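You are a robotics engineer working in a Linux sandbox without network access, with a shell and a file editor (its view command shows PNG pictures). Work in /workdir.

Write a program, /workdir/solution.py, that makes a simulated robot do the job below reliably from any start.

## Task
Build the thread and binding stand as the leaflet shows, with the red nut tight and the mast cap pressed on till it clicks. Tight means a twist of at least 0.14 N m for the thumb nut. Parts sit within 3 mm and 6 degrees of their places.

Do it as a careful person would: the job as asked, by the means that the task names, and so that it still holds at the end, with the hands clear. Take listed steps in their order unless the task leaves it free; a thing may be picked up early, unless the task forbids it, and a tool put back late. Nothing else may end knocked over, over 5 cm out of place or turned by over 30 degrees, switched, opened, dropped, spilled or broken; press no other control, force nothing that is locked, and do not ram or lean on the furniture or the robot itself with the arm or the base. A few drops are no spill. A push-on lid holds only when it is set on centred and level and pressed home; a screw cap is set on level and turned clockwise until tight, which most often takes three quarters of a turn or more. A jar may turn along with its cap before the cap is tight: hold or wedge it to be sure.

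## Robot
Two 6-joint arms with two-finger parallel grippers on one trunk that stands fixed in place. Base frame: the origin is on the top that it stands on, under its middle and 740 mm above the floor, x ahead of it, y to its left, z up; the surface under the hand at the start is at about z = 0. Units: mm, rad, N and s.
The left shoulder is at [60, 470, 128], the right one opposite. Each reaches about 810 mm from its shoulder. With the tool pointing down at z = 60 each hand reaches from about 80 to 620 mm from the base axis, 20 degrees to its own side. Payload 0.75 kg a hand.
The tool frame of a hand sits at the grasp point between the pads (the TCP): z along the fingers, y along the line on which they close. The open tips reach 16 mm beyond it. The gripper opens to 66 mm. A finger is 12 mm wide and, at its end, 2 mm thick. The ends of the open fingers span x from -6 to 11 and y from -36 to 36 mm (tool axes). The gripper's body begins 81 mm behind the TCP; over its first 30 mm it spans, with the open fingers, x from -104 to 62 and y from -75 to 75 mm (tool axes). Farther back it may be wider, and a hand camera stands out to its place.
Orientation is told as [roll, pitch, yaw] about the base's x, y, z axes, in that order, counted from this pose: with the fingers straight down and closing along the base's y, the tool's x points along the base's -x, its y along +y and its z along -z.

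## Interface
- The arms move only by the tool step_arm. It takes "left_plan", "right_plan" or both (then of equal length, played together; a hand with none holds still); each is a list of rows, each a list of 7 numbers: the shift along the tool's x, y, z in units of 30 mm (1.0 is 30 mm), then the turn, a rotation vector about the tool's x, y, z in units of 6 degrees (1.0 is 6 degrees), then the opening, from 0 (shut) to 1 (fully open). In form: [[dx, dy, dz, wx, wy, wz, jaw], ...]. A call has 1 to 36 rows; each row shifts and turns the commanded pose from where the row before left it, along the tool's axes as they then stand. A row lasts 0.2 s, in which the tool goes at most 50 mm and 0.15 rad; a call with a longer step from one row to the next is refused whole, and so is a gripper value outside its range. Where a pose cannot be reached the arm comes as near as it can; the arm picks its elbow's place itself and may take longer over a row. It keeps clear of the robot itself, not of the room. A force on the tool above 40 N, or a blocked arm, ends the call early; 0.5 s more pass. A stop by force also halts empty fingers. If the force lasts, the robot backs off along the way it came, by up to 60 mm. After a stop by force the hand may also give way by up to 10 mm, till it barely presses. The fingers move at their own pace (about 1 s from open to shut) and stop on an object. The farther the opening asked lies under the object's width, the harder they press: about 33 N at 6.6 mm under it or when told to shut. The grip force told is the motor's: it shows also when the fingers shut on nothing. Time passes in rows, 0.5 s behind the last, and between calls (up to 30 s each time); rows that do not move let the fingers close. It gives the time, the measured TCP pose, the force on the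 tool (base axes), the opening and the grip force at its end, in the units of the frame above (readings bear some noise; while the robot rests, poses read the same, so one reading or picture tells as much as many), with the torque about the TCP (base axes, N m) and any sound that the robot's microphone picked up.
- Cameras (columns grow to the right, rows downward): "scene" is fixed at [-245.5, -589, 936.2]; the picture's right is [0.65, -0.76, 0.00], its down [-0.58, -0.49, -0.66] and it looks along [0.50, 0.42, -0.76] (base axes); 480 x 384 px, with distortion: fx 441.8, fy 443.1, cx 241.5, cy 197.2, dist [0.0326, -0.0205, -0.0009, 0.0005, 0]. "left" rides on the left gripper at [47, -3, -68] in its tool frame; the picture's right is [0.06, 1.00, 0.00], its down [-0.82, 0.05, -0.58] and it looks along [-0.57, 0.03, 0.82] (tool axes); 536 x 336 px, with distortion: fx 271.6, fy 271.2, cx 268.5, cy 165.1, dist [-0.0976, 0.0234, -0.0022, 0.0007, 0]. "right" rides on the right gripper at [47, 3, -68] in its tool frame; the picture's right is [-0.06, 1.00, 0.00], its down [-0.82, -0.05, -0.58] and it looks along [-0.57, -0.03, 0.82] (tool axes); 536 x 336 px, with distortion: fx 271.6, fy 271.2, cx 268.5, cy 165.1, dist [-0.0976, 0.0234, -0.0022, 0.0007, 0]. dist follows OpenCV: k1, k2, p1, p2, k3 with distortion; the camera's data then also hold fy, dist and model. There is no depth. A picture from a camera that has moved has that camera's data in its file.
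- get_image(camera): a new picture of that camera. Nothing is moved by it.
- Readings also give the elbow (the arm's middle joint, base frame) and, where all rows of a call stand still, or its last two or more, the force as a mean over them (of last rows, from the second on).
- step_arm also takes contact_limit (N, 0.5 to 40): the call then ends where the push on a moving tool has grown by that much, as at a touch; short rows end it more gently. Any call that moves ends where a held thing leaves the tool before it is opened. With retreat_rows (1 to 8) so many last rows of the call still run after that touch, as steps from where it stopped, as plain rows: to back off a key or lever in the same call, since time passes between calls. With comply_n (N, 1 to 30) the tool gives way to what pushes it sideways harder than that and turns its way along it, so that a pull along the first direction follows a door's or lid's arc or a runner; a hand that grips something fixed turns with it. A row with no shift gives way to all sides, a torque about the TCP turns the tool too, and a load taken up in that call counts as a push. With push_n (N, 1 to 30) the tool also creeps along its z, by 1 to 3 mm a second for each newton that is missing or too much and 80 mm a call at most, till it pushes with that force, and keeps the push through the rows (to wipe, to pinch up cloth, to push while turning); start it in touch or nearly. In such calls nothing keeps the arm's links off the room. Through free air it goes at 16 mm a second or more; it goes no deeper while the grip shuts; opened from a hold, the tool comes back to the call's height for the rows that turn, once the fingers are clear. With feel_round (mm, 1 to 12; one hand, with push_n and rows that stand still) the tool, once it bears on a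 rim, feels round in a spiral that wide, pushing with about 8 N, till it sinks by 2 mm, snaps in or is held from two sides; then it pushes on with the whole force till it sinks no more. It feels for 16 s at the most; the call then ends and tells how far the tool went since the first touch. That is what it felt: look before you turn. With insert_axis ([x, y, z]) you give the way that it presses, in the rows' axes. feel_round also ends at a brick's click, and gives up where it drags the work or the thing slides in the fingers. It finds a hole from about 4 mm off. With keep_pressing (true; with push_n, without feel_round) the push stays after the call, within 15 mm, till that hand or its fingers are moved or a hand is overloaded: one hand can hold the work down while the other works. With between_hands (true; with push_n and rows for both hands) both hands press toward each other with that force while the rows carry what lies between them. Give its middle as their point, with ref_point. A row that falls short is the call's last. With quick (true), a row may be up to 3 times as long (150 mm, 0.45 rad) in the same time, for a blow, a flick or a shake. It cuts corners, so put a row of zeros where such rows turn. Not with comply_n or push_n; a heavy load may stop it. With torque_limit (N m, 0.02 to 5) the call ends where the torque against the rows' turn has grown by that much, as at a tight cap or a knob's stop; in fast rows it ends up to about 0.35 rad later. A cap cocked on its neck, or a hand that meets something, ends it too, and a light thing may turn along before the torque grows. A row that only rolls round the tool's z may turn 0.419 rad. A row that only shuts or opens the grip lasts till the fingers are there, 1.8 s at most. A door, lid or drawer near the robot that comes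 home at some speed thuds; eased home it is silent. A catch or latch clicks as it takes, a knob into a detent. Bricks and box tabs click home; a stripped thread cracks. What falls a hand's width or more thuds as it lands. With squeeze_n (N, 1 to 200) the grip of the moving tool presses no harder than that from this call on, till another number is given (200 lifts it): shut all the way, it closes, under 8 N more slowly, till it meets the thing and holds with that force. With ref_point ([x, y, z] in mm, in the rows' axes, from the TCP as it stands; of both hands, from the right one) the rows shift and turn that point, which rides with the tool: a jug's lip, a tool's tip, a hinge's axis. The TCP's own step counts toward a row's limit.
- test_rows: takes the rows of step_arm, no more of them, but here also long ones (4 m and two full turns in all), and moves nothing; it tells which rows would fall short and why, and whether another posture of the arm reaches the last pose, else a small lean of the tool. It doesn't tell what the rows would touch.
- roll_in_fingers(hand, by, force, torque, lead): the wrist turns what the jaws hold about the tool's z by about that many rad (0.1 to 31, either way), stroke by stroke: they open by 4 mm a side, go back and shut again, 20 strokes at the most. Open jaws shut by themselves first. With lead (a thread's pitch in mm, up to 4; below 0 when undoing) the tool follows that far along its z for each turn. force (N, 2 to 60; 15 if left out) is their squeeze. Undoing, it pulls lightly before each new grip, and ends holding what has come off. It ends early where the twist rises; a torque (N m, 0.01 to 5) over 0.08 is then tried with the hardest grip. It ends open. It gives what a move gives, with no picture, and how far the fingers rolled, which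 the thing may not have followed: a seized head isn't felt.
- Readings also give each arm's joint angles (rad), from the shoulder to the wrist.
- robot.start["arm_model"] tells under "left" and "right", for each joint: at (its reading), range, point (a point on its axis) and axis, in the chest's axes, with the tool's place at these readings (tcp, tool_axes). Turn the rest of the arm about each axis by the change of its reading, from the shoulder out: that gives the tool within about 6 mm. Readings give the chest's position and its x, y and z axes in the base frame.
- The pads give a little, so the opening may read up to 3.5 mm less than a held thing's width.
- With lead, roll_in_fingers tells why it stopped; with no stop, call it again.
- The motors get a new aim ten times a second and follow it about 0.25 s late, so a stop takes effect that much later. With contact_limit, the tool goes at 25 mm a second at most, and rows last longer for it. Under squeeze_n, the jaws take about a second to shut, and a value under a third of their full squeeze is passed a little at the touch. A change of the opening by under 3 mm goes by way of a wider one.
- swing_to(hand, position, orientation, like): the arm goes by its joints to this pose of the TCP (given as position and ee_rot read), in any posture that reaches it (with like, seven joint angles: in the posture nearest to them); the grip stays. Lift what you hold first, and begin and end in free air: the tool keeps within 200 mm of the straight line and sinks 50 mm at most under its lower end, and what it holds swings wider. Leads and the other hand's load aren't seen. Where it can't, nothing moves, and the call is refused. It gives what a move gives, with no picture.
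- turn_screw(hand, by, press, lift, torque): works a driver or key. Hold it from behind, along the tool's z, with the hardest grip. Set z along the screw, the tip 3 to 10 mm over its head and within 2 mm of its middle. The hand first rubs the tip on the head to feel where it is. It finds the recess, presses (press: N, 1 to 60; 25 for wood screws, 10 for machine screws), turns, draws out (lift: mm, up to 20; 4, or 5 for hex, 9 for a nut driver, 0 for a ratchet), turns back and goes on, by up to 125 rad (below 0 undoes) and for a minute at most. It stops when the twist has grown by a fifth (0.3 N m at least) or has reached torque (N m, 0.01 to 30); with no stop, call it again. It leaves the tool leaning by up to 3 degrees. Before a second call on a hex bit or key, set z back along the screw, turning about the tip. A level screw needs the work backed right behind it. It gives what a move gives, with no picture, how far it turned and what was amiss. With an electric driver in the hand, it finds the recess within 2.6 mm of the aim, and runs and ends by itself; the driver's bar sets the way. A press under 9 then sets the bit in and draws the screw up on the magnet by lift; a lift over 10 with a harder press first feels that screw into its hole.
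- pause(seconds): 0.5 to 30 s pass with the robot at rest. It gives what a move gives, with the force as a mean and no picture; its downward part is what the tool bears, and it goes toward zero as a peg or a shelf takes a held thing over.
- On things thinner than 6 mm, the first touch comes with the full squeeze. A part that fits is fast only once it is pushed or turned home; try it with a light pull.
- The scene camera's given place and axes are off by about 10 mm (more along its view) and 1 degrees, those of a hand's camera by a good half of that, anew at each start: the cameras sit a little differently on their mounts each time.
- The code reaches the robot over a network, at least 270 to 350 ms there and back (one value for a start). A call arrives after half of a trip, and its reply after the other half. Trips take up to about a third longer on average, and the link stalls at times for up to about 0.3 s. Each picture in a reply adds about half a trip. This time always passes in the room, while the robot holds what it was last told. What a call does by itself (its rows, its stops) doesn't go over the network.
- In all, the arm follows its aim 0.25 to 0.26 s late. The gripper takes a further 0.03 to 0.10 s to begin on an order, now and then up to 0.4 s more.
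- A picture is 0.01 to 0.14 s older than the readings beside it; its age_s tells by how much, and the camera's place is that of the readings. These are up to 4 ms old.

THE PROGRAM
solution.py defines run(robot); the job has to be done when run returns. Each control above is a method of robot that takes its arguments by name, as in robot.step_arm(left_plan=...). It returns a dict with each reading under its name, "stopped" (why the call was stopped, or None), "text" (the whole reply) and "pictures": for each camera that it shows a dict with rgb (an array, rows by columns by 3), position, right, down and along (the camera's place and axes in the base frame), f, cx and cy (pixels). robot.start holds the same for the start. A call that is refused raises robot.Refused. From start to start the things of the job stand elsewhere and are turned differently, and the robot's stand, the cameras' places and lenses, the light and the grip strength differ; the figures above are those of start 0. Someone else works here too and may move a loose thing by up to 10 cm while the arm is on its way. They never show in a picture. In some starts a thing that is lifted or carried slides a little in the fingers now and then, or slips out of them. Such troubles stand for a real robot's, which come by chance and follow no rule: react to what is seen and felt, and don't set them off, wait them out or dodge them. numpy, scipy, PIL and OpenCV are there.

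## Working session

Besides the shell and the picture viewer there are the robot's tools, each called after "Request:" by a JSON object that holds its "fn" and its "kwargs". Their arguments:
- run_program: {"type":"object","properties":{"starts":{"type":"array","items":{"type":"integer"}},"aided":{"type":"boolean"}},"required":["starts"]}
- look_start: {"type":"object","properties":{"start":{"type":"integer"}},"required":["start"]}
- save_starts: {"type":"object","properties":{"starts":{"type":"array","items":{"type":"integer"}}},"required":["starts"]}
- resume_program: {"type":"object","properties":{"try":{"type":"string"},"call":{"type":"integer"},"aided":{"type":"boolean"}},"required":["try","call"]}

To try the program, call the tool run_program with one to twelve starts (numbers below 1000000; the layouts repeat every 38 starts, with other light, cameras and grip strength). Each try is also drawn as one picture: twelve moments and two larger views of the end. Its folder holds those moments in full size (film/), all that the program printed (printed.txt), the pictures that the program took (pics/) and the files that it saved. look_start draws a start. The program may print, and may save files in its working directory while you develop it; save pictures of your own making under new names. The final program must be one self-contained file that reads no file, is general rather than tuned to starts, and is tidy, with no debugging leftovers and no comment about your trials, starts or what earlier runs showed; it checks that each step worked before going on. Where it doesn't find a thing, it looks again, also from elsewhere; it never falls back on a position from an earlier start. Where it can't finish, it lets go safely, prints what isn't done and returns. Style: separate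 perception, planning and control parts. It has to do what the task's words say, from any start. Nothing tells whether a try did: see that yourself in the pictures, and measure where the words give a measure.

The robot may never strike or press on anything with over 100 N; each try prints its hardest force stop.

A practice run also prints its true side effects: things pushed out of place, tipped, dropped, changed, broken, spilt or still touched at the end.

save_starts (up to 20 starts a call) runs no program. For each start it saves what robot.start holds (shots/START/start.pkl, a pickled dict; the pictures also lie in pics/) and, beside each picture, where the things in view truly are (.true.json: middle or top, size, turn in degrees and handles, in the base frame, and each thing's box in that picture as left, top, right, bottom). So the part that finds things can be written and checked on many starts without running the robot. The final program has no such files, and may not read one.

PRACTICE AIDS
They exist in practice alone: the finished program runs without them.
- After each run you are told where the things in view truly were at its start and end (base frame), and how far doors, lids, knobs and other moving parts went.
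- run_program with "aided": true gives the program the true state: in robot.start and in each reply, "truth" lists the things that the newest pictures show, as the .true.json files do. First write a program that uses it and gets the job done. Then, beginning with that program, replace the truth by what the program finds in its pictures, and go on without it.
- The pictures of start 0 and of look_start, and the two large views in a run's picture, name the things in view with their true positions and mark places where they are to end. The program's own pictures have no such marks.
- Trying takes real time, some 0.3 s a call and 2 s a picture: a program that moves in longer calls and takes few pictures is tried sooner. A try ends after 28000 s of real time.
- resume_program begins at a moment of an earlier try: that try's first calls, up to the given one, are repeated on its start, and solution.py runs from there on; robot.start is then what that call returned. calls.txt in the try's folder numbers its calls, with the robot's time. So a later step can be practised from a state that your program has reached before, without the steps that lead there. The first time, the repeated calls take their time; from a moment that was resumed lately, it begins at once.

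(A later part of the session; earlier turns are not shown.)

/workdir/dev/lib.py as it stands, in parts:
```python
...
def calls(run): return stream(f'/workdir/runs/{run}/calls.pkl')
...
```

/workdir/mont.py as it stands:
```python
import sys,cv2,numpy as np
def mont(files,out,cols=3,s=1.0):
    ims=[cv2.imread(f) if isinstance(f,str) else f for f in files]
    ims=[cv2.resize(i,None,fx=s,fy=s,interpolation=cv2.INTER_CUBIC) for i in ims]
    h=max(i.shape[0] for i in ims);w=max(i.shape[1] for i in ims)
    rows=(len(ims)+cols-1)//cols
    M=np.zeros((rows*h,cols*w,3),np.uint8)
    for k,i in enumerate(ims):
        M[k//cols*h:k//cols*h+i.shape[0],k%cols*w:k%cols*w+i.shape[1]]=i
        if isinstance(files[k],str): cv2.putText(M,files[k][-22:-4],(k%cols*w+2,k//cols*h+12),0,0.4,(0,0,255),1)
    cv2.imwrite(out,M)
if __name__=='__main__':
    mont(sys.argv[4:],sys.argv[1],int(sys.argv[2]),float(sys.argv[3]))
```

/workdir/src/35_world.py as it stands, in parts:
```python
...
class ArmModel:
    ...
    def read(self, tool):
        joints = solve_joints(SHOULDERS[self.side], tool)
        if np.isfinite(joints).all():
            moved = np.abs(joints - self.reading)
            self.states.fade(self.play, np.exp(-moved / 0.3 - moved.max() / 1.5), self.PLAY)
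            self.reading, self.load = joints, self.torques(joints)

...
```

```bash
cd /workdir && cat src/85_skills.py; cat exp/e8.py
```

```text
# ======================================================================================
# Control 3: taking, carrying and letting go
# ======================================================================================

def holding_pose(hand, frame):
    """The tool pose that gives the held part this pose, with the least spin."""
    thing = hand.held
    spin = yaw_of(inverse(frame) @ thing.pose)
    if thing.kind in SYMMETRY:
        spin -= wrap(spin, 2 * np.pi / SYMMETRY[thing.kind])
    return frame @ pose(rotation=about(2, spin)) @ inverse(thing.local)


def check_hold(hand):
    """Raises a setback if the fingers have shut on nothing."""
    thing = hand.held
    if hand.model.opening < 0.6 * GRIPS[thing.kind].width - 1.5:
        hand.world.forget(thing)
        hand.held = None
        raise Dropped(f"the {thing.kind} is not in the fingers")


def sinking_drag(hand):
    """The upthrust that the joints' friction feigns, read after a free descent."""
    return np.clip(hand.upthrust, 2, 9)


def sink(hand, depths, upthrust):
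    """Goes on down to each depth in turn; False as soon as the hand meets that much upthrust."""
    start = hand.goal
    for depth in depths:
        hand.slide(shifted(start, -depth * UP), 6, free=False, onward=True)
        if hand.upthrust > upthrust:
            return False
    return True


def body_allows(hand, thing, grip):
    """Whether the robot, which keeps well off its own body, lets the hand take a part by this grip."""
    if min(norm(thing.position - frame[:3, 3]) for _, frame in hand.world.fixtures) > 260:
        return True
    rest(hand)
    tool = thing.pose @ grip
    nudged = [shifted(tool, (x, y, -3)) for x in (-4, 4) for y in (-4, 4)]
    if hand.may_reach([shifted(backed(tool, HOVER), 70 * UP), backed(tool, HOVER), *nudged], jaw_opening(thing.kind)):
        return True
    hand.world.bumps[hand.side].append(solve_joints(hand.model.shoulder, tool))
    return False


def take(hand, thing, grip):
    """Grips a part where the camera confirms it, and lifts it free."""
    world, lift = hand.world, lift_of(thing)
    hand.jaw = jaw_opening(thing.kind) / FULL_OPENING
    hand.travel(backed(thing.pose @ grip, HOVER))
    seen = hand.look(thing, thing.parent)
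    if thing in seen or thing.parent in seen:
        if not np.isfinite(station_merit(working_room(world, hand.side, thing), (thing.pose @ grip)[None], lift, 0)[0]):
            raise Setback(f"there is no room to take the {thing.kind} that way")
        hand.slide(backed(thing.pose @ grip, 20))
        hand.look(thing)
    if thing not in world.things or (thing not in seen and thing.parent not in seen):
        world.forget(thing)
        raise Setback(f"the {thing.kind} is not where it was")
    leeway = np.array([1.5, 2.0, 5.0] if thing.kind in POLES else [2.0, 3.0, 1.8])
    for attempt in range(4):
        if attempt:
            hand.slide(backed(thing.pose @ grip, 16), 8)
        hand.slide(thing.pose @ grip, 5)
        if (np.abs(to_local(thing.pose @ grip, hand.pose[:3, 3])) < leeway + 0.3 * attempt).all():
            break
    hand.set_jaws(0)
    world.grasp(thing, hand.model, grip)
    hand.held = thing
    check_hold(hand)
    if lift:
        hand.slide(shifted(hand.pose, lift * UP), 8, free=False)
        check_hold(hand)
    hand.look()


def bring_over(hand, target, drop):
    """Carries the held part to `drop` above a target pose; returns the tool pose at the target."""
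    thing = hand.held
    merit, tool = best_setting(working_room(hand.world, hand.side, thing, slim=True), thing.kind, inverse(thing.local), target, drop, 0)
    if not np.isfinite(merit):
        raise NoWay(f"the {thing.kind} cannot be set down there as it is held")
    hand.travel(shifted(tool, drop * UP))
    check_hold(hand)
    hand.look()
    return tool


def let_go(hand, kind):
    """Opens the fingers and draws the hand back."""
    hand.held = None
    hand.set_jaws(leaving_opening(kind))
    hand.slide(backed(hand.pose, HOVER), 10, free=False)


def set_on_table(hand, spot):
    thing = hand.held
    bring_over(hand, spot, OVERHEAD)
    hand.slide(holding_pose(hand, shifted(spot, 4 * UP)), 5)
    sink(hand, np.arange(3, 14, 1.6), sinking_drag(hand) + 3)
    thing.hang(None, pose(thing.position * (1, 1, 0), about(2, yaw_of(thing.pose))), resting(thing.kind, 2))
    thing.place = "table"
    let_go(hand, thing.kind)
    hand.look(thing)


# ======================================================================================
# Control 4: fitting a part onto the stand
# ======================================================================================

class Seat:
    """The upright axis that a step's part goes onto: that of a socket, the stud, or the pole that stands there."""

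    def __init__(self, world, step):
        self.step, self.base = step, world.one("base")
        self.stack = [thing for thing in world.things if thing.parent is self.base
                      and thing.place == "stand" and abs(thing.local[1, 3] - step.y) < 10]
        self.pole = next((thing for thing in self.stack if thing.kind in POLES), None)
        self.axis = self.pole or next(thing for thing in self.stack if thing.kind in dict(FITTINGS))

    def at(self, height):
        return self.axis.pose @ pose((0, 0, height - BASE_TOP))

    def offset(self, thing):
        """Where a part's underside is: off the axis (x, y) and its height."""
        return to_local(self.at(0), thing.position)

    def carries(self, thing):
        """Whether a part is past the first gate."""
        offset = self.offset(thing)
        return norm(offset[:2]) < 15 and offset[2] < self.step.gates[0] - 2

    @property
    def drop(self):
        return self.step.gates[0] - self.step.seat + OVERHEAD


class Fitting:
    """One hand threads its part onto a seat while the other hand's camera watches from the side."""

    def __init__(self, hand, watcher, seat):
        self.hand, self.watcher, self.seat, self.step = hand, watcher, seat, seat.step
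        self.world, self.thing = hand.world, hand.held
        self.sights, self.stations, self.drag = [], [], 5.0
        self.home, self.expected, self.fast = self.step.seat, self.step.seat, True

    @property
    def height(self):
        return self.seat.offset(self.thing)[2]

    def watch_from_new_side(self):
        """Moves the watcher to where it sees the seat from a direction not used lately."""
        heights = np.linspace(max(self.step.seat + 5, self.step.gates[0] - 60), self.step.gates[0] + 20, 6)
        points = to_world(self.seat.at(0), heights[:, None] * UP)
        subjects = [self.thing, self.seat.base, *self.seat.stack]
        self.watcher.jaw = 1.0
        if self.watcher.go_to_one_of(vantages(self.world, self.watcher.side, points, subjects,
                                              avoid=self.sights[-2:], keep_off=self.stations, **SIDE_VIEW)):
            sight = (points[0] - self.watcher.model.camera.position) * (1, 1, 0)
            self.sights.append(sight / norm(sight))
        return self.observe()

    def observe(self):
        self.world.disturb(self.seat.base, self.seat.pole)
        return self.watcher.look(self.seat.axis)

    def measure_afresh(self):
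        """Doubts what the pictures have told so far, and looks from two more sides."""
        self.seat.base.shake(self.seat.at(0), [1.5, 1.5, 0, 0, 0, 0.003])
        self.seat.axis.shake(self.seat.at(BASE_TOP), [0.2, 0.2, 0, 0, 0, 0] + bool(self.seat.pole) * np.array([0, 0, 0, 0.008, 0.008, 0]))
        self.thing.shake(self.hand.pose @ pose(PAD), [1, 1, 1, 0.01, 0.02, 0.01])
        for _ in range(2):
            self.watch_from_new_side()

    def pose_at(self, height, offset=(0, 0)):
        return holding_pose(self.hand, self.seat.at(height) @ pose((*offset, 0)))

    def line_up(self):
        """Holds the part over the seat and measures both from two sides."""
        tool = self.hand.pose
        if not self.seat.carries(self.thing):
            tool = bring_over(self.hand, self.seat.at(self.step.seat), self.seat.drop)
            self.hand.slide(self.pose_at(self.step.gates[0] + 14), 6)
        self.stations = [tool, backed(tool, HOVER)]
        for _ in range(2):
            self.watch_from_new_side()
            note('lined', self.seat.offset(self.thing) - (0, 0, self.step.gates[0]), (inverse(self.seat.at(0)) @ self.thing.pose)[:2, 2] * 57)

    def hover_at(self, height, offset, run_up, free):
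        """Comes down to a height with a run-up, again if the joints stuck and left the part off its aim."""
        for attempt in range(3 if free else 1):
            if attempt or self.height < height + run_up - 4:
                self.hand.slide(self.pose_at(height + run_up, offset), 7, free=False)
            self.hand.slide(self.pose_at(height, offset), 4, free)
            self.drag = sinking_drag(self.hand) if free else self.drag
            miss = self.seat.offset(self.thing) - (*offset, height)
            if norm(miss[:2]) < self.step.slack + 0.2 * attempt and abs(miss[2]) < 2:
                break

    def lower(self, end):
        """Lowers the part, in short steps wherever it may catch, till something bears it or it is past the end."""
        top, first = self.height, self.step.gates[0]
        if top > first - 3:
            if not sink(self.hand, top - first + np.arange(0.5, 6, 1.6), self.drag + 3):
                return
        top = height = self.height
        depths = []
        while height > end:
            height -= np.clip(min(abs(height - mark) for mark in (*self.step.gates[1:], self.step.seat) if mark < height + 9) - 1, 2.5, 14)
            depths.append(top - height)
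        sink(self.hand, depths, self.drag + 4.5)

    def is_down(self):
        """Whether the part may be let go. The roll falls the last bit, since a finger is in its bore."""
        return self.height < self.step.seat + (7.5 if self.step.kind == "roll" else 2.5)

    def thread(self):
        """Pecks lightly wherever the part catches, till it is down on its seat."""
        step = self.step
        beliefs = {gate: HoleBelief(step.slack) for gate in step.gates}
        catch = step.gates[0]
        for attempt in range(30):
            outside = catch == step.gates[0]
            self.hover_at(catch + 2.5, beliefs[catch].best() if catch in beliefs else (0, 0), 12 if outside else 6, outside)
            self.lower(step.seat + 6 if step.kind == "roll" else step.seat - 7)
            check_hold(self.hand)
            self.observe()
            note('down', step.kind, self.seat.offset(self.thing), (inverse(self.seat.at(0)) @ self.thing.pose)[:2, 2] * 57, self.hand.upthrust)
            if self.is_down():
                return
            catch = next((gate for gate in step.gates if abs(self.height - gate) < 3), min(self.height, step.gates[0]))
            if catch in beliefs:
                beliefs[catch].missed_at(self.seat.offset(self.thing)[:2])
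            if attempt % 6 == 3:
                self.hand.slide(self.pose_at(catch + (14 if catch == step.gates[0] else 6)), 7, free=False)
                self.measure_afresh()
                beliefs = {gate: HoleBelief(step.slack) for gate in step.gates}
        raise Setback(f"the {step.kind} does not slip on")

    def fasten(self):
        """Most parts hold by their weight."""

    def leave(self):
        """Lets go, and takes the part to lie on its seat."""
        kind, seat = self.step.kind, self.seat
        spin = yaw_of(inverse(seat.base.pose) @ self.thing.pose)
        spin = wrap(spin, 2 * np.pi / SYMMETRY[kind]) if kind in SYMMETRY else 0.0
        local = pose(to_local(seat.base.pose, seat.at(self.expected)[:3, 3]), about(2, spin))
        self.world.forget(self.thing)
        self.thing = self.world.add(kind, seat.base, local, [0.3, 0.3, 0.2 if kind in POLES else 1.0, 0.012, 0.012, 0.03], "seat")
        let_go(self.hand, kind)

    def check(self):
        """Raises a setback unless the watcher sees the part in its place."""
        thing, self.stations = self.thing, []
        seen = bool(self.sights) and thing in self.observe()
        for _ in range(3):
            if not (seen and self.is_home()):
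                thing.shake(thing.pose, [0.3, 0.3, 2.0, 0.02, 0.02, 0.03])
                seen = thing in self.watch_from_new_side() or seen
        note('placed', thing.kind, seen, self.fast, self.seat.offset(thing), thing.local[:2, 2] * 57)
        if not seen:
            self.world.forget(thing)
            raise Setback(f"the {thing.kind} is not on the stand")
        if not (self.fast and self.is_home()):
            raise Setback(f"the {thing.kind} is not home")
        thing.place = "stand"

    def is_home(self):
        return norm(self.seat.offset(self.thing) - self.home * UP) < 2.8 and tilt_of(self.thing.pose) < math.radians(5)

    def carry_out(self):
        self.hand.sounds = ""
        with suppress(Dropped):
            self.line_up()
            if not self.is_down():
                self.thread()
            self.fasten()
        self.leave()
        self.check()


class Screwing(Fitting):
    """Turns the nut down its thread till the wrist feels it tight."""

    LEAD, TRAVEL, TORQUE = 1.25, 7.5, 0.25

    def __init__(self, hand, watcher, seat):
        super().__init__(hand, watcher, seat)
        self.home, self.fast = self.step.seat - self.TRAVEL, False

    def fasten(self):
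        rest(self.watcher)
        self.sights, self.expected = [], self.height
        for _ in range(4):
            rolled, stop = self.hand.roll(31, self.LEAD, self.TORQUE)
            self.expected = max(self.home, self.expected - rolled * self.LEAD / (2 * np.pi))
            note('roll', rolled, stop, self.expected)
            if stop:
                self.fast = "twist" in stop
                break
        self.hand.resync()


class Capping(Fitting):
    """Presses the cap straight down, harder and harder, till it clicks."""

    def __init__(self, hand, watcher, seat):
        super().__init__(hand, watcher, seat)
        self.fast = False

    def fasten(self):
        for force in range(6, 40, 3):
            self.fast = any(sound in self.hand.sounds for sound in ("snap", "click"))
            note('press', force - 3, self.fast, self.hand.reply[self.hand.side + '_ft_force'], self.seat.offset(self.thing))
            if self.fast or self.hand.upthrust > 33:
                break
            self.hand.press(force)
        self.hand.press(0)
def which(robot):
    k=np.r_[robot.start['left_position'],robot.start['right_position']]
    return min(range(38),key=lambda s:(lambda d:norm(np.r_[d['left_position'],d['right_position']]-k))(pickle.load(open(f'/workdir/shots/{s}/start.pkl','rb'))))
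def run(robot):
    robot=Rec(robot)
    try:
        if RESUME: job=restore(*RESUME)
        else:
            job=Job(robot); job.start=which(robot); survey(job.world,list(job.hands.values())); checkpoint(job,'0'); note('start',job.start,job.world.walls,[(k,[round(t.evidence,1) for t in job.world.all(k)]) for k in SHAPES if job.world.all(k)])
        for i in UNTIL[job.start]:
            if i<job.done: continue
            note('=====',i,STEPS[i].kind); job.carry_out(STEPS[i]); job.done=i+1; checkpoint(job,str(job.done))
    except Exception as e: note('CRASH',traceback.format_exc()); print('crash',repr(e)[:100])
```

```bash
cd /workdir && ls runs | tail -15; for r in runs/021_*; do echo == $r; awk '/===== 15/,/===== 16/' $r/trace.txt | grep -E "roll|TEXT|placed|SETBACK|down" | cut -c1-260; done | head -120; cat dev/lib.py dev/j.py
```

```text
020_start5
020_start6
020_start7
021_start0
021_start1
021_start11
021_start15
021_start19
021_start2
021_start21
021_start28
021_start29
021_start3
021_start34
021_start7
== runs/021_start0
== runs/021_start1
637 down nut [ 0.4   0.59 93.34] [-0.79 -0.5 ] 10.1
640 roll 6.161 None 92.009
641 roll 4.311 None 91.151
642 roll 3.491 None 90.457
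643 roll 4.224 None 89.616
652 placed nut True False [ 0.46  0.07 89.68] [ 0.19 -0.69]
652 SETBACK the nut is not home
668 roll 6.039 None 88.364
669 roll 7.33 None 86.906
670 roll 3.176 None 86.274
671 roll 4.468 None 85.385
676 placed nut True False [ 0.17  0.11 87.39] [ 0.35 -0.14]
676 SETBACK the nut is not home
692   TEXT the twist at the wrist rose to the torque asked for 
692 roll 7.208 the twist at the wrist rose to the torque asked for 85.332
697 placed nut True True [ 0.17  0.09 85.97] [ 0.73 -0.22]
== runs/021_start11
661 down nut [ 0.32  0.65 93.61] [-0.44 -0.19] 8.0
664 roll 11.868 None 91.247
665 roll 9.425 None 89.372
666 roll 6.283 None 88.122
667 roll 9.425 None 86.247
672 placed nut True False [ 0.01 -0.11 86.3 ] [ 0.73 -0.53]
672 SETBACK the nut is not home
688   TEXT the twist at the wrist rose to the torque asked for 
688 roll 0.89 the twist at the wrist rose to the torque asked for 85.469
693 placed nut True True [ 0.02 -0.1  86.12] [ 0.76 -0.56]
== runs/021_start15
== runs/021_start19
611 down nut [ 0.06 -0.49 92.67] [-1.42 -1.18] 10.4
614 roll 6.824 None 91.292
615 roll 15.708 None 88.167
616   TEXT the twist at the wrist rose to the torque asked for 
616 roll 14.818 the twist at the wrist rose to the torque asked for 85.219
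621 placed nut True True [ 0.02  0.01 85.24] [-0.42  0.47]
== runs/021_start2
609 down nut [-0.29 -0.24 92.71] [-0.27 -0.28] 11.8
612 roll 8.919 None 90.927
613 roll 12.566 None 88.427
614 roll 4.276 None 87.577
615 roll 0.733 None 87.431
624 placed nut True False [-0.12 -0.2  88.09] [ 1.39 -1.49]
624 SETBACK the nut is not home
640 roll 3.7 None 86.857
641   TEXT the twist at the wrist rose to the torque asked for 
641 roll 6.667 the twist at the wrist rose to the torque asked for 85.53
646 placed nut True True [ 0.22 -0.04 85.79] [ 0.94 -0.86]
== runs/021_start21
619 down nut [-0.93 -0.9  92.13] [-1.66 -1.5 ] 11.0
622 roll 5.079 None 91.12
623 roll 10.647 None 89.002
624 roll 12.566 None 86.502
625 roll 4.067 None 85.693
630 placed nut True False [ 0.1  -0.08 86.48] [ 0.54 -0.88]
630 SETBACK the nut is not home
646   TEXT the twist at the wrist rose to the torque asked for 
646 roll 5.603 the twist at the wrist rose to the torque asked for 85.315
651 placed nut True True [ 0.02 -0.19 85.69] [ 0.82 -0.72]
== runs/021_start28
== runs/021_start29
637 down nut [ 0.02  0.55 93.09] [-0.21 -0.28] 11.6
640 roll 12.043 None 90.691
641 roll 9.425 None 88.816
642 roll 6.301 None 87.563
643 roll 6.301 None 86.309
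648 placed nut True False [-0.02 -0.06 86.51] [ 0.41 -0.31]
648 SETBACK the nut is not home
664   TEXT the twist at the wrist rose to the torque asked for 
664 roll 4.014 the twist at the wrist rose to the torque asked for 85.717
669 placed nut True True [ 0.04 -0.17 85.86] [ 0.66 -1.01]
== runs/021_start3
612 down nut [ 0.21 -0.94 93.06] [0.03 0.09] 5.4
615 roll 5.777 None 91.909
616 roll 4.049 None 91.104
617 roll 5.952 None 89.919
618   TEXT the grip shut on nothing 
618 roll 1.658 the grip shut on nothing 89.59
627 placed nut True False [ 0.39  0.14 89.64] [ 0.24 -0.16]
627 SETBACK the nut is not home
643 roll 8.901 None 87.611
644   TEXT the twist at the wrist rose to the torque asked for 
644 roll 11.816 the twist at the wrist rose to the torque asked for 85.26
649 placed nut True True [ 0.21  0.04 85.84] [ 0.73 -0.79]
== runs/021_start34
654 down nut [-0.09 -0.67 97.52] [0.17 0.2 ] 8.1
658 down nut [ 0.34  0.19 97.45] [ 0.2  -0.05] 11.6
662 down nut [-0.85  0.83 97.53] [ 0.12 -0.04] 10.1
666 down nut [ 0.6  -0.36 97.56] [-0.2   0.26] 8.5
677 down nut [ 0.54 -0.43 92.94] [-1.33 -1.32] 13.0
680 roll 12.217 None 90.403
681 roll 8.378 None 88.736
682   TEXT the grip shut on nothing 
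682 roll 3.159 the grip shut on nothing 88.108
691 placed nut True False [ 0.21 -0.13 88.25] [ 1.08 -1.09]
691 SETBACK the nut is not home
707 roll 11.868 None 85.57
708   TEXT the twist at the wrist rose to the torque asked for 
708 roll 2.967 the twist at the wrist rose to the torque asked for 84.98
713 placed nut True True [ 0.05 -0.06 85.72] [-0.05 -0.65]
== runs/021_start7
627 down nut [ 0.25 -0.27 96.95] [-0.31 -0.22] 8.1
634 down nut [-0.01  0.17 96.5 ] [-0.13 -0.06] 12.3
639 down nut [-0.4  -0.06 96.31] [0.13 0.03] 10.5
644 down nut [ 0.62  0.49 96.11] [-0.07 -0.05] 10.3
652 down nut [-0.52 -0.08 99.35] [ 0.02 -0.05] 8.1
658 down nut [ 0.03 -0.32 99.22] [-0.13  0.06] 8.2
665 down nut [ 0.08  0.96 93.81] [-0.16  0.  ] 8.4
668 roll 8.727 None 91.966
669 roll 3.351 None 91.299
670 roll 3.508 None 90.601
671 roll 9.442 None 88.723
680 placed nut True False [ 0.52  0.19 87.98] [ 1.13 -1.61]
680 SETBACK the nut is not home
696 roll 6.981 None 84.97
697 roll 7.034 None 84.8
698   TEXT the grip shut on nothing 
698 roll 0.0 the grip shut on nothing 84.8
703 placed nut True False [ 0.31  0.17 85.16] [-0.13  0.73]
import glob,pickle,json,sys,time
sys.path.insert(0,'/workdir')
for f in sorted(glob.glob('/workdir/src/[0-9]*.py')): exec(compile(open(f).read(),f,'exec'))
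from mont import mont
np.set_printoptions(precision=2,suppress=True,linewidth=200)
KIND={'spool pin':'pin','cone plate':'plate','foam ring':'foam','cone holder':'holder','blue thread cone':'blue cone','yellow thread cone':'yellow cone','felt brake ring':'felt','reel disc':'disc','small binding roll':'roll','brass collar':'collar','square mast':'mast','guide arm':'guide'}
def truth(s): return [(KIND[t['name']],np.array([*t['centre'][:2],t['foot_top_z'][0]]),np.radians(t['yaw']+90)) for t in json.load(open(f'/workdir/shots/{s%38}/pics/000_scene.true.json'))['things']]
def load(run): return pickle.load(open(f'/workdir/runs/{run}/log.pkl','rb'))
def overlay(pic,fits,k=2):
    im=cv2.resize(np.clip(pic.image,0,255).astype(np.uint8)[...,::-1],None,fx=k,fy=k,interpolation=cv2.INTER_CUBIC)
    for c in cv2.findContours(pic.blocked,cv2.RETR_LIST,cv2.CHAIN_APPROX_NONE)[0]: cv2.polylines(im,[c*k],True,(0,200,0))
    for f,ok,label in fits:
        if not len(f.local): continue
        U=pic.project(to_world(f.frame,f.local))
        for u in U: cv2.circle(im,tuple(((u+.5)*k*16-8).astype(int)),9,(255,0,255) if ok else (0,0,255),-1,cv2.LINE_AA,4)
        cv2.putText(im,label,tuple((U.mean(0)*k+[8,-8]).astype(int)),0,.4,(255,0,0),1)
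    return im
def pics_of(log):
    out=[]
    for r in log:
        if 'left_opening' in r and 'right_opening' in r: last=r
        for h,d in r['pictures'].items():
            if h!='scene': out.append(Picture(h,d,last[h+'_opening'],arm_at(last,OTHER[h])))
    return out
def show(pic,k=1): return overlay(pic,[(f,ok,'%s %.2f %.0f'%(n,f.support,f.surprise)) for f,ok,n in pic.fits],k)
def stream(path):
    f=open(path,'rb')
    while 1:
        try: yield pickle.load(f)
        except EOFError: return
def calls(run): return stream(f'/workdir/runs/{run}/calls.pkl')
class Replay:
    """Gives back a run's recorded replies in order."""
    class Refused(Exception): pass
    def __init__(s,run):
        s.it=calls(run); s.start=next(s.it)[3]; s.n=0
    def __getattr__(s,name):
        def call(**kw):
            n,nm,k,r=next(s.it); s.n=n; assert nm==name,(n,nm,name); return r
        return call

def arm_at(r,side):
    c,rad=arm_balls(link_frames(SHOULDERS[side],solve_joints(SHOULDERS[side],tool_reading(r,side))),np.vstack([HAND_BALLS,finger_balls(66)])); return Balls(c[0],rad)
def survey_log(run):
    import os
    if os.path.exists(f'/workdir/runs/{run}/log.pkl'): return load(run)
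    return [r for n,nm,k,r in calls(run) if n<=39]
# j.py run side a b : joint readings of a stretch of calls
exec(open('/workdir/dev/lib.py').read())
run,h,a,b=sys.argv[1],sys.argv[2],int(sys.argv[3]),int(sys.argv[4])
for n,nm,k,r in calls(run):
    if n>b: break
    if n>=a and nm!='get_image':
        if h+'_position' not in r: print(n,nm,r.get('refused') or r.get('text')); continue
        q=np.array(r[h+'_joint angles'])[[0,1,3,4,5,6]]
        print(n,nm,{kk:(len(v) if kk.endswith('plan') else v if kk!='position' and kk!='orientation' else np.round(v,2)) for kk,v in k.items()},round(r['time_s']),r['stopped'],r[h+'_position'],q,'mine',solve_joints(SHOULDERS[h],tool_reading(r,h)),r[h+'_ft_force'],r[h+'_opening'],r.get('heard',''))
```

```bash
cd /workdir && cat > dev/t1.py <<'E'
exec(open('/workdir/dev/lib.py').read())
for run in ['021_start1','021_start19','021_start7','021_start29']:
    last=None
    for n,nm,k,r in calls(run):
        if nm=='roll_in_fingers':
            h=k['hand']
            print(run,n,k,'t',last['time_s'],r['time_s'],last[h+'_position'],r[h+'_position'],np.array(last[h+'_joint angles']),np.array(r[h+'_joint angles'])[-1],'T',last[h+'_ft_torque'],r[h+'_ft_torque'],r[h+'_opening'])
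            if r['stopped']: print(r['text'])
        if 'time_s' in r and 'left_position' in r: last=r
E
python dev/t1.py
```

```text
021_start1 640 {'hand': 'right', 'by': 31, 'lead': 1.25, 'torque': 0.25} t 2009.7 2072.7 [340.6, -118.6, 114.5] [340.5, -118.0, 110.7] [0.89 0.36 0.   1.46 0.02 1.34 0.07] 2.669 T [-0.14, -0.15, -0.03] [-0.1, 0.15, -0.01] 66.0
021_start1 641 {'hand': 'right', 'by': 31, 'lead': 1.25, 'torque': 0.25} t 2072.7 2148.3 [340.5, -118.0, 110.7] [340.4, -123.7, 105.1] [0.89 0.37 0.   1.46 0.02 1.33 2.67] 2.628 T [-0.1, 0.15, -0.01] [-0.09, 0.01, 0.04] 66.0
021_start1 642 {'hand': 'right', 'by': 31, 'lead': 1.25, 'torque': 0.25} t 2148.3 2223.1 [340.4, -123.7, 105.1] [340.7, -117.6, 99.4] [0.88 0.36 0.   1.49 0.02 1.31 2.63] 2.609 T [-0.09, 0.01, 0.04] [-0.05, 0.11, -0.02] 66.0
021_start1 643 {'hand': 'right', 'by': 31, 'lead': 1.25, 'torque': 0.25} t 2223.1 2299.0 [340.7, -117.6, 99.4] [340.5, -125.4, 92.3] [0.89 0.38 0.   1.48 0.02 1.3  2.61] 2.592 T [-0.05, 0.11, -0.02] [-0.1, 0.17, 0.0] 66.0
021_start1 668 {'hand': 'right', 'by': 31, 'lead': 1.25, 'torque': 0.25} t 2391.2 2452.1 [340.2, -118.9, 109.6] [340.8, -118.4, 98.2] [0.89 0.35 0.   1.5  0.01 1.29 0.07] 2.641 T [0.05, -0.01, 0.05] [-0.1, 0.16, 0.02] 65.8
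021_start1 669 {'hand': 'right', 'by': 31, 'lead': 1.25, 'torque': 0.25} t 2452.1 2538.1 [340.8, -118.4, 98.2] [343.2, -115.2, 80.3] [0.88 0.36 0.   1.51 0.03 1.26 2.64] 2.677 T [-0.1, 0.16, 0.02] [0.2, -0.04, -0.06] 65.9
021_start1 670 {'hand': 'right', 'by': 31, 'lead': 1.25, 'torque': 0.25} t 2538.1 2605.8 [343.2, -115.2, 80.3] [341.1, -118.8, 79.3] [0.88 0.39 0.   1.52 0.04 1.21 2.68] 2.559 T [0.2, -0.04, -0.06] [0.06, 0.0, 0.0] 66.0
021_start1 671 {'hand': 'right', 'by': 31, 'lead': 1.25, 'torque': 0.25} t 2605.8 2682.0 [341.1, -118.8, 79.3] [340.0, -120.8, 79.5] [0.87 0.38 0.   1.55 0.06 1.2  2.56] 2.541 T [0.06, 0.0, 0.0] [-0.09, 0.0, 0.02] 66.0
021_start1 692 {'hand': 'right', 'by': 31, 'lead': 1.25, 'torque': 0.25} t 2749.9 2854.8 [340.0, -119.0, 108.2] [340.3, -118.9, 109.7] [0.89 0.35 0.   1.5  0.02 1.28 0.07] 1.957 T [-0.17, -0.07, 0.02] [0.09, -0.12, 0.04] 66.1
time_s: 2854.8
left_position: [291.2, 431.1, 301.3]
left_ee_rot: [-0.011, 0.213, -0.225]
left_ft_force: [0.6, -0.6, -0.6]
left_mean force: [0.17, 0.14, -0.08]
left_ft_torque: [0.0, -0.04, 0.01]
left_opening: 66.1
left_gripper_force: 0.0
left_joint angles: [0.168, -0.25, 0.0, 1.609, -0.002, 1.995, -0.058]
left_elbow: [45.1, 472.1, 431.6]
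right_position: [340.3, -118.9, 109.7]
right_ee_rot: [-0.042, 0.014, -1.082]
right_ft_force: [-0.3, -0.7, -0.2]
right_mean force: [-1.03, -0.81, -0.36]
right_ft_torque: [0.09, -0.12, 0.04]
right_opening: 66.1
right_gripper_force: 0.0
right_joint angles: [0.885, 0.375, 0.0, 1.452, 0.031, 1.347, 1.957]
right_elbow: [167.1, -339.8, 383.4]
chest position: [-0.0, -0.0, 127.8]
chest axes: [[1.0, 0.0, 0.0], [0.0, 1.0, 0.0], [0.0, 0.0, 1.0]]
fingers rolled: 7.208
strokes: 8
stopped: the twist at the wrist rose to the torque asked for
021_start19 614 {'hand': 'right', 'by': 31, 'lead': 1.25, 'torque': 0.25} t 1288.6 1348.4 [337.6, -165.3, 113.3] [338.4, -164.7, 113.7] [ 0.84  0.23  0.    1.67 -0.01  1.24  0.04] 2.616 T [-0.16, 0.3, 0.01] [0.15, -0.08, -0.01] 65.9
021_start19 615 {'hand': 'right', 'by': 31, 'lead': 1.25, 'torque': 0.25} t 1348.4 1414.0 [338.4, -164.7, 113.7] [338.6, -164.6, 112.7] [0.83 0.23 0.   1.65 0.   1.25 2.62] 2.583 T [0.15, -0.08, -0.01] [0.09, -0.03, 0.0] 48.4
021_start19 616 {'hand': 'right', 'by': 31, 'lead': 1.25, 'torque': 0.25} t 1414.0 1487.5 [338.6, -164.6, 112.7] [339.1, -165.3, 111.3] [0.83 0.24 0.   1.65 0.   1.25 2.58] 1.452 T [0.09, -0.03, 0.0] [0.09, 0.02, -0.04] 47.2
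time_s: 1487.5
left_position: [287.4, 429.1, 300.3]
left_ee_rot: [-0.04, 0.19, -0.183]
left_ft_force: [0.3, 1.3, 0.3]
left_mean force: [0.17, -0.19, -0.08]
left_ft_torque: [0.02, 0.01, 0.03]
left_opening: 66.0
left_gripper_force: 0.1
left_joint angles: [0.15, -0.274, 0.0, 1.634, 0.037, 1.976, -0.019]
left_elbow: [34.2, 473.9, 432.6]
right_position: [339.1, -165.3, 111.3]
right_ee_rot: [0.003, 0.002, -0.627]
right_ft_force: [0.1, -1.5, -0.8]
right_mean force: [-0.09, -0.32, -0.03]
right_ft_torque: [0.09, 0.02, -0.04]
right_opening: 47.2
right_gripper_force: 0.1
right_joint angles: [0.827, 0.236, 0.0, 1.656, 0.003, 1.246, 1.452]
right_elbow: [147.5, -375.2, 407.5]
chest position: [0.0, -0.0, 128.0]
chest axes: [[1.0, 0.0, 0.0], [0.0, 1.0, 0.0], [0.0, 0.0, 1.0]]
fingers rolled: 14.818
strokes: 7
stopped: the twist at the wrist rose to the torque asked for
021_start7 668 {'hand': 'right', 'by': 31, 'lead': 1.25, 'torque': 0.25} t 1349.9 1412.6 [336.3, -115.4, 113.2] [338.1, -114.8, 115.9] [0.9  0.36 0.   1.46 0.03 1.33 0.11] 2.501 T [-0.04, 0.07, 0.04] [-0.1, 0.18, -0.01] 47.4
021_start7 669 {'hand': 'right', 'by': 31, 'lead': 1.25, 'torque': 0.25} t 1412.6 1481.1 [338.1, -114.8, 115.9] [339.7, -114.0, 108.7] [0.89 0.37 0.   1.44 0.04 1.35 2.5 ] 3.06 T [-0.1, 0.18, -0.01] [-0.16, 0.06, 0.02] 66.0
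021_start7 670 {'hand': 'right', 'by': 31, 'lead': 1.25, 'torque': 0.25} t 1481.1 1553.1 [339.7, -114.0, 108.7] [338.1, -113.4, 118.7] [0.88 0.38 0.   1.44 0.05 1.34 3.06] 2.683 T [-0.16, 0.06, 0.02] [0.02, 0.06, 0.01] 66.0
021_start7 671 {'hand': 'right', 'by': 31, 'lead': 1.25, 'torque': 0.25} t 1553.1 1630.3 [338.1, -113.4, 118.7] [338.8, -112.5, 109.6] [0.88 0.38 0.   1.42 0.06 1.37 2.68] 3.06 T [0.02, 0.06, 0.01] [-0.19, 0.07, 0.04] 65.9
021_start7 696 {'hand': 'right', 'by': 31, 'lead': 1.25, 'torque': 0.25} t 1703.4 1775.9 [337.1, -115.7, 110.6] [338.4, -113.2, 105.1] [0.89 0.33 0.   1.52 0.05 1.25 0.11] 2.773 T [-0.17, -0.04, 0.02] [-0.14, 0.19, -0.03] 65.4
021_start7 697 {'hand': 'right', 'by': 31, 'lead': 1.25, 'torque': 0.25} t 1775.9 1854.5 [338.4, -113.2, 105.1] [344.9, -108.6, 110.9] [0.88 0.36 0.   1.5  0.07 1.27 2.77] 2.621 T [-0.14, 0.19, -0.03] [0.14, -0.09, 0.01] 65.4
021_start7 698 {'hand': 'right', 'by': 31, 'lead': 1.25, 'torque': 0.25} t 1854.5 1882.6 [344.9, -108.6, 110.9] [324.2, -95.7, 106.4] [0.88 0.38 0.   1.44 0.07 1.31 2.62] 1.855 T [0.14, -0.09, 0.01] [-0.22, 0.03, 0.03] 0.0
time_s: 1882.6
left_position: [294.6, 439.6, 301.2]
left_ee_rot: [0.042, 0.183, -0.222]
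left_ft_force: [-0.3, 0.4, -0.3]
left_mean force: [0.09, 0.04, 0.02]
left_ft_torque: [0.0, 0.0, 0.02]
left_opening: 65.7
left_gripper_force: 0.0
left_joint angles: [0.173, -0.264, 0.0, 1.62, -0.056, 1.967, -0.07]
left_elbow: [39.4, 474.5, 429.0]
right_position: [324.2, -95.7, 106.4]
right_ee_rot: [-0.014, 0.066, -0.949]
right_ft_force: [1.3, 1.3, 1.7]
right_mean force: [1.2, 2.03, 1.52]
right_ft_torque: [-0.22, 0.03, 0.03]
right_opening: 0.0
right_gripper_force: 6.7
right_joint angles: [0.927, 0.382, 0.0, 1.456, 0.072, 1.299, 1.855]
right_elbow: [160.1, -340.4, 385.4]
chest position: [0.1, 0.0, 128.1]
chest axes: [[1.0, 0.0, 0.0], [0.0, 1.0, 0.0], [0.0, 0.0, 1.0]]
fingers rolled: 0.0
strokes: 0
stopped: the grip shut on nothing
021_start7 719 {'hand': 'right', 'by': 31, 'lead': 1.25, 'torque': 0.25} t 1933.1 1945.5 [336.5, -115.7, 108.1] [335.9, -115.3, 110.1] [0.9  0.34 0.   1.51 0.03 1.26 0.12] 0.173 T [-0.03, 0.01, 0.02] [-0.22, 0.07, 0.05] 46.7
time_s: 1945.5
left_position: [293.2, 441.3, 299.4]
left_ee_rot: [0.047, 0.201, -0.216]
left_ft_force: [-2.1, 0.6, -1.2]
left_mean force: [-2.2, 0.68, -1.64]
left_ft_torque: [0.02, -0.02, -0.03]
left_opening: 65.7
left_gripper_force: 0.2
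left_joint angles: [0.171, -0.26, 0.0, 1.623, -0.061, 1.976, -0.07]
left_elbow: [39.1, 469.6, 433.9]
right_position: [335.9, -115.3, 110.1]
right_ee_rot: [0.03, -0.014, 0.715]
right_ft_force: [3.3, 3.2, 1.3]
right_mean force: [1.69, 2.36, 1.4]
right_ft_torque: [-0.22, 0.07, 0.05]
right_opening: 46.7
right_gripper_force: 0.1
right_joint angles: [0.897, 0.342, 0.0, 1.503, 0.028, 1.278, 0.173]
right_elbow: [157.1, -349.3, 390.7]
chest position: [0.1, 0.0, 128.1]
chest axes: [[1.0, 0.0, 0.0], [0.0, 1.0, 0.0], [0.0, 0.0, 1.0]]
fingers rolled: 0.0
strokes: 2
stopped: the twist at the wrist rose to the torque asked for
021_start29 640 {'hand': 'right', 'by': 31, 'lead': 1.25, 'torque': 0.25} t 1325.5 1392.8 [342.7, -219.9, 113.0] [344.3, -223.0, 116.3] [ 0.75  0.14  0.    1.78 -0.04  1.25 -0.01] 2.609 T [-0.2, 0.19, -0.01] [-0.1, 0.22, -0.01] 65.9
021_start29 641 {'hand': 'right', 'by': 31, 'lead': 1.25, 'torque': 0.25} t 1392.8 1458.7 [344.3, -223.0, 116.3] [342.8, -222.2, 111.8] [ 0.74  0.15  0.    1.77 -0.05  1.28  2.61] 2.623 T [-0.1, 0.22, -0.01] [-0.19, 0.17, -0.01] 66.1
021_start29 642 {'hand': 'right', 'by': 31, 'lead': 1.25, 'torque': 0.25} t 1458.7 1535.3 [342.8, -222.2, 111.8] [345.7, -220.3, 102.1] [ 0.74  0.14  0.    1.79 -0.03  1.24  2.62] 2.583 T [-0.19, 0.17, -0.01] [-0.06, 0.06, 0.01] 66.1
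021_start29 643 {'hand': 'right', 'by': 31, 'lead': 1.25, 'torque': 0.25} t 1535.3 1606.1 [345.7, -220.3, 102.1] [345.7, -221.9, 97.4] [ 0.74  0.17  0.    1.78 -0.04  1.23  2.58] 3.012 T [-0.06, 0.06, 0.01] [0.09, -0.03, -0.01] 65.7
021_start29 664 {'hand': 'right', 'by': 31, 'lead': 1.25, 'torque': 0.25} t 1658.8 1717.3 [342.1, -220.2, 105.9] [346.4, -223.4, 93.3] [ 0.75  0.13  0.    1.83 -0.04  1.18 -0.02] 1.499 T [-0.05, 0.08, 0.01] [0.0, 0.1, -0.04] 65.6
time_s: 1717.3
left_position: [287.1, 429.6, 300.2]
left_ee_rot: [0.026, 0.191, -0.121]
left_ft_force: [-0.5, -0.2, -0.3]
left_mean force: [0.23, -0.54, 0.05]
left_ft_torque: [-0.03, -0.04, -0.04]
left_opening: 66.0
left_gripper_force: 0.0
left_joint angles: [0.188, -0.276, 0.0, 1.634, -0.014, 1.976, 0.059]
left_elbow: [36.5, 475.4, 431.4]
right_position: [346.4, -223.4, 93.3]
right_ee_rot: [-0.003, -0.047, -0.743]
right_ft_force: [0.3, 0.4, 0.9]
right_mean force: [0.14, -0.19, 0.19]
right_ft_torque: [0.0, 0.1, -0.04]
right_opening: 65.6
right_gripper_force: 0.1
right_joint angles: [0.737, 0.15, 0.0, 1.843, -0.051, 1.148, 1.499]
right_elbow: [137.7, -398.4, 415.9]
chest position: [-0.1, 0.2, 128.0]
chest axes: [[1.0, 0.0, 0.0], [0.0, 1.0, 0.0], [0.0, 0.0, 1.0]]
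fingers rolled: 4.014
strokes: 4
stopped: the twist at the wrist rose to the torque asked for
```

```bash
cd /workdir && grep -l -E "left the tool|not in the fingers" runs/*/trace.txt | while read f; do echo "== $f: steps $(grep -c '=====' $f)"; grep -n -E -B4 "left the tool|not in the fingers" $f | cut -c1-200 | head -14; done; for f in runs/*/trace.txt; do echo -n "$(dirname $f | cut -d/ -f2):$(grep '=====' $f | awk '{print $3}' | tr '\n' ',') "; done
```

```text
== runs/020_start13/trace.txt: steps 6
101-124    move right 5 err [-0.73  0.37 -0.43] F [2.1, -1.1, 4.1] 44.7
102-125    look right 1 failed [] []
103-126    move right 5 err [-0.54 -0.55 -1.12] F [0.4, 0.5, 3.4] 44.7
104-128    move right 5 err [0.05 1.77 0.95] F [0.9, 1.4, -5.7] 0.0
105:128 SETBACK the roll is not in the fingers
== runs/021_start0/trace.txt: steps 12
156-176    look left 2 failed ['base'] []
157-177    move left 6 err [-0.73 -0.62  0.65] F [-0.7, -0.7, 4.9] 37.5
158-179    move left 5 err [-0.31 -0.34  0.07] F [-0.7, -0.8, -6.5] 20.3
159-180    look left 3 failed [] [] plate [ 5.93  0.09 24.66] [-9.62  0.06]
160:181   TEXT stopped in row 12 (left hand): the held thing left the tool; the commanded pose is now the measured one 
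161:182 SETBACK the left hand was stopped in row 12 (left hand): the held thing left the tool; the commanded pose is now the measured one
162:183 SETBACK in recovery the plate is not in the fingers
== runs/021_start11/trace.txt: steps 19
126-151    move left 5 err [0.43 0.6  1.13] F [0.4, -1.3, 3.5] 37.9
127-152    look left 5 failed [] []
128-153    move left 6 err [ 0.24  0.97 -0.71] F [0.8, -1.2, 3.7] 37.9
129-155    move left 5 err [ 0.06  0.63 -1.54] F [0.9, 0.3, -6.8] 0.0
130:155 SETBACK the plate is not in the fingers
== runs/021_start28/trace.txt: steps 15
378-382    look left 1 failed [] []
379-383    move left 6 err [0.11 0.73 0.46] F [1.3, 0.0, 3.7] 65.5
380-385    move left 5 err [ 0.22 -0.56 -2.01] F [0.9, -0.2, -7.5] 50.3
381-386    look left 1 failed [] [] yellow cone [34.98  0.35 94.64] [-20.66  -0.13]
382:387   TEXT stopped in row 11 (left hand): the held thing left the tool; the commanded pose is now the measured one 
383:388 SETBACK the left hand was stopped in row 11 (left hand): the held thing left the tool; the commanded pose is now the measured one
384:389 SETBACK in recovery the yellow cone is not in the fingers
== runs/021_start3/trace.txt: steps 19
483-475    look right 1 failed [] []
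484-476    move right 6 err [ 0.5  -0.07 -0.21] F [0.8, -0.3, 3.1] 44.8
485-478    move right 5 err [1.   0.28 0.65] F [0.4, -0.9, -6.1] 30.6
486-479    look right 0 failed ['roll'] [] roll [ 4.41 31.58 32.  ] [0.   8.25]
487:480   TEXT stopped in row 1 (right hand): the held thing left the tool; the commanded pose is now the measured one 
488:481 SETBACK the right hand was stopped in row 1 (right hand): the held thing left the tool; the commanded pose is now the measured one
489:482 SETBACK in recovery the roll is not in the fingers
010_start0: 010_start1: 011_start0: 012_start0: 013_start0:pin,pin,plate,plate, 014_start0: 015_start0:pin,plate, 016_start0:pin,plate, 017_start0:0,1,2,3, 017_start1:0,1, 018_start0:0,1,2,3,4, 018_start1:0,1,2,3,4, 018_start2:0,1,2,3,4,5,6,7, 018_start3:0,1,2,3,4, 019_start0:0,1,2,job.done=i+1;, 019_start1:16,17,18, 019_start13:10,11,12,job.done=i+1;, 019_start3:0,1,2,3,4,5,6,7,job.done=i+1;, 019_start4:16,17,18, 019_start5:10,11,12,job.done=i+1;, 019_start7:16,17,18, 019_start9:10,11,12,job.done=i+1;, 020_start0: 020_start13:10,11,12,13,14,15, 020_start2: 020_start4:16,17,18, 020_start5:10,11,12,13,14,15, 020_start6:1,3,5,7,9, 020_start7:16,17,18, 021_start0:0,1,2,3,4,5,6,7,8,9,10,job.done=i+1;, 021_start1:0,1,2,3,4,5,6,7,8,9,10,11,12,13,14,15,16,17,18, 021_start11:0,1,2,3,4,5,6,7,8,9,10,11,12,13,14,15,16,17,18, 021_start15:0, 021_start19:0,1,2,3,4,5,6,7,8,9,10,11,12,13,14,15,16,17,18, 021_start2:0,1,2,3,4,5,6,7,8,9,10,11,12,13,14,15,16,17,18, 021_start21:0,1,2,3,4,5,6,7,8,9,10,11,12,13,14,15,16,17,18, 021_start28:0,1,2,3,4,5,6,7,8,9,10,11,12,13,job.done=i+1;, 021_start29:0,1,2,3,4,5,6,7,8,9,10,11,12,13,14,15,16,17,18, 021_start3:0,1,2,3,4,5,6,7,8,9,10,11,12,13,14,15,16,17,18, 021_start34:0,1,2,3,4,5,6,7,8,9,10,11,12,13,14,15,16,17,18, 021_start7:0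,1,2,3,4,5,6,7,8,9,10,11,12,13,14,15,16,17,18, 
```

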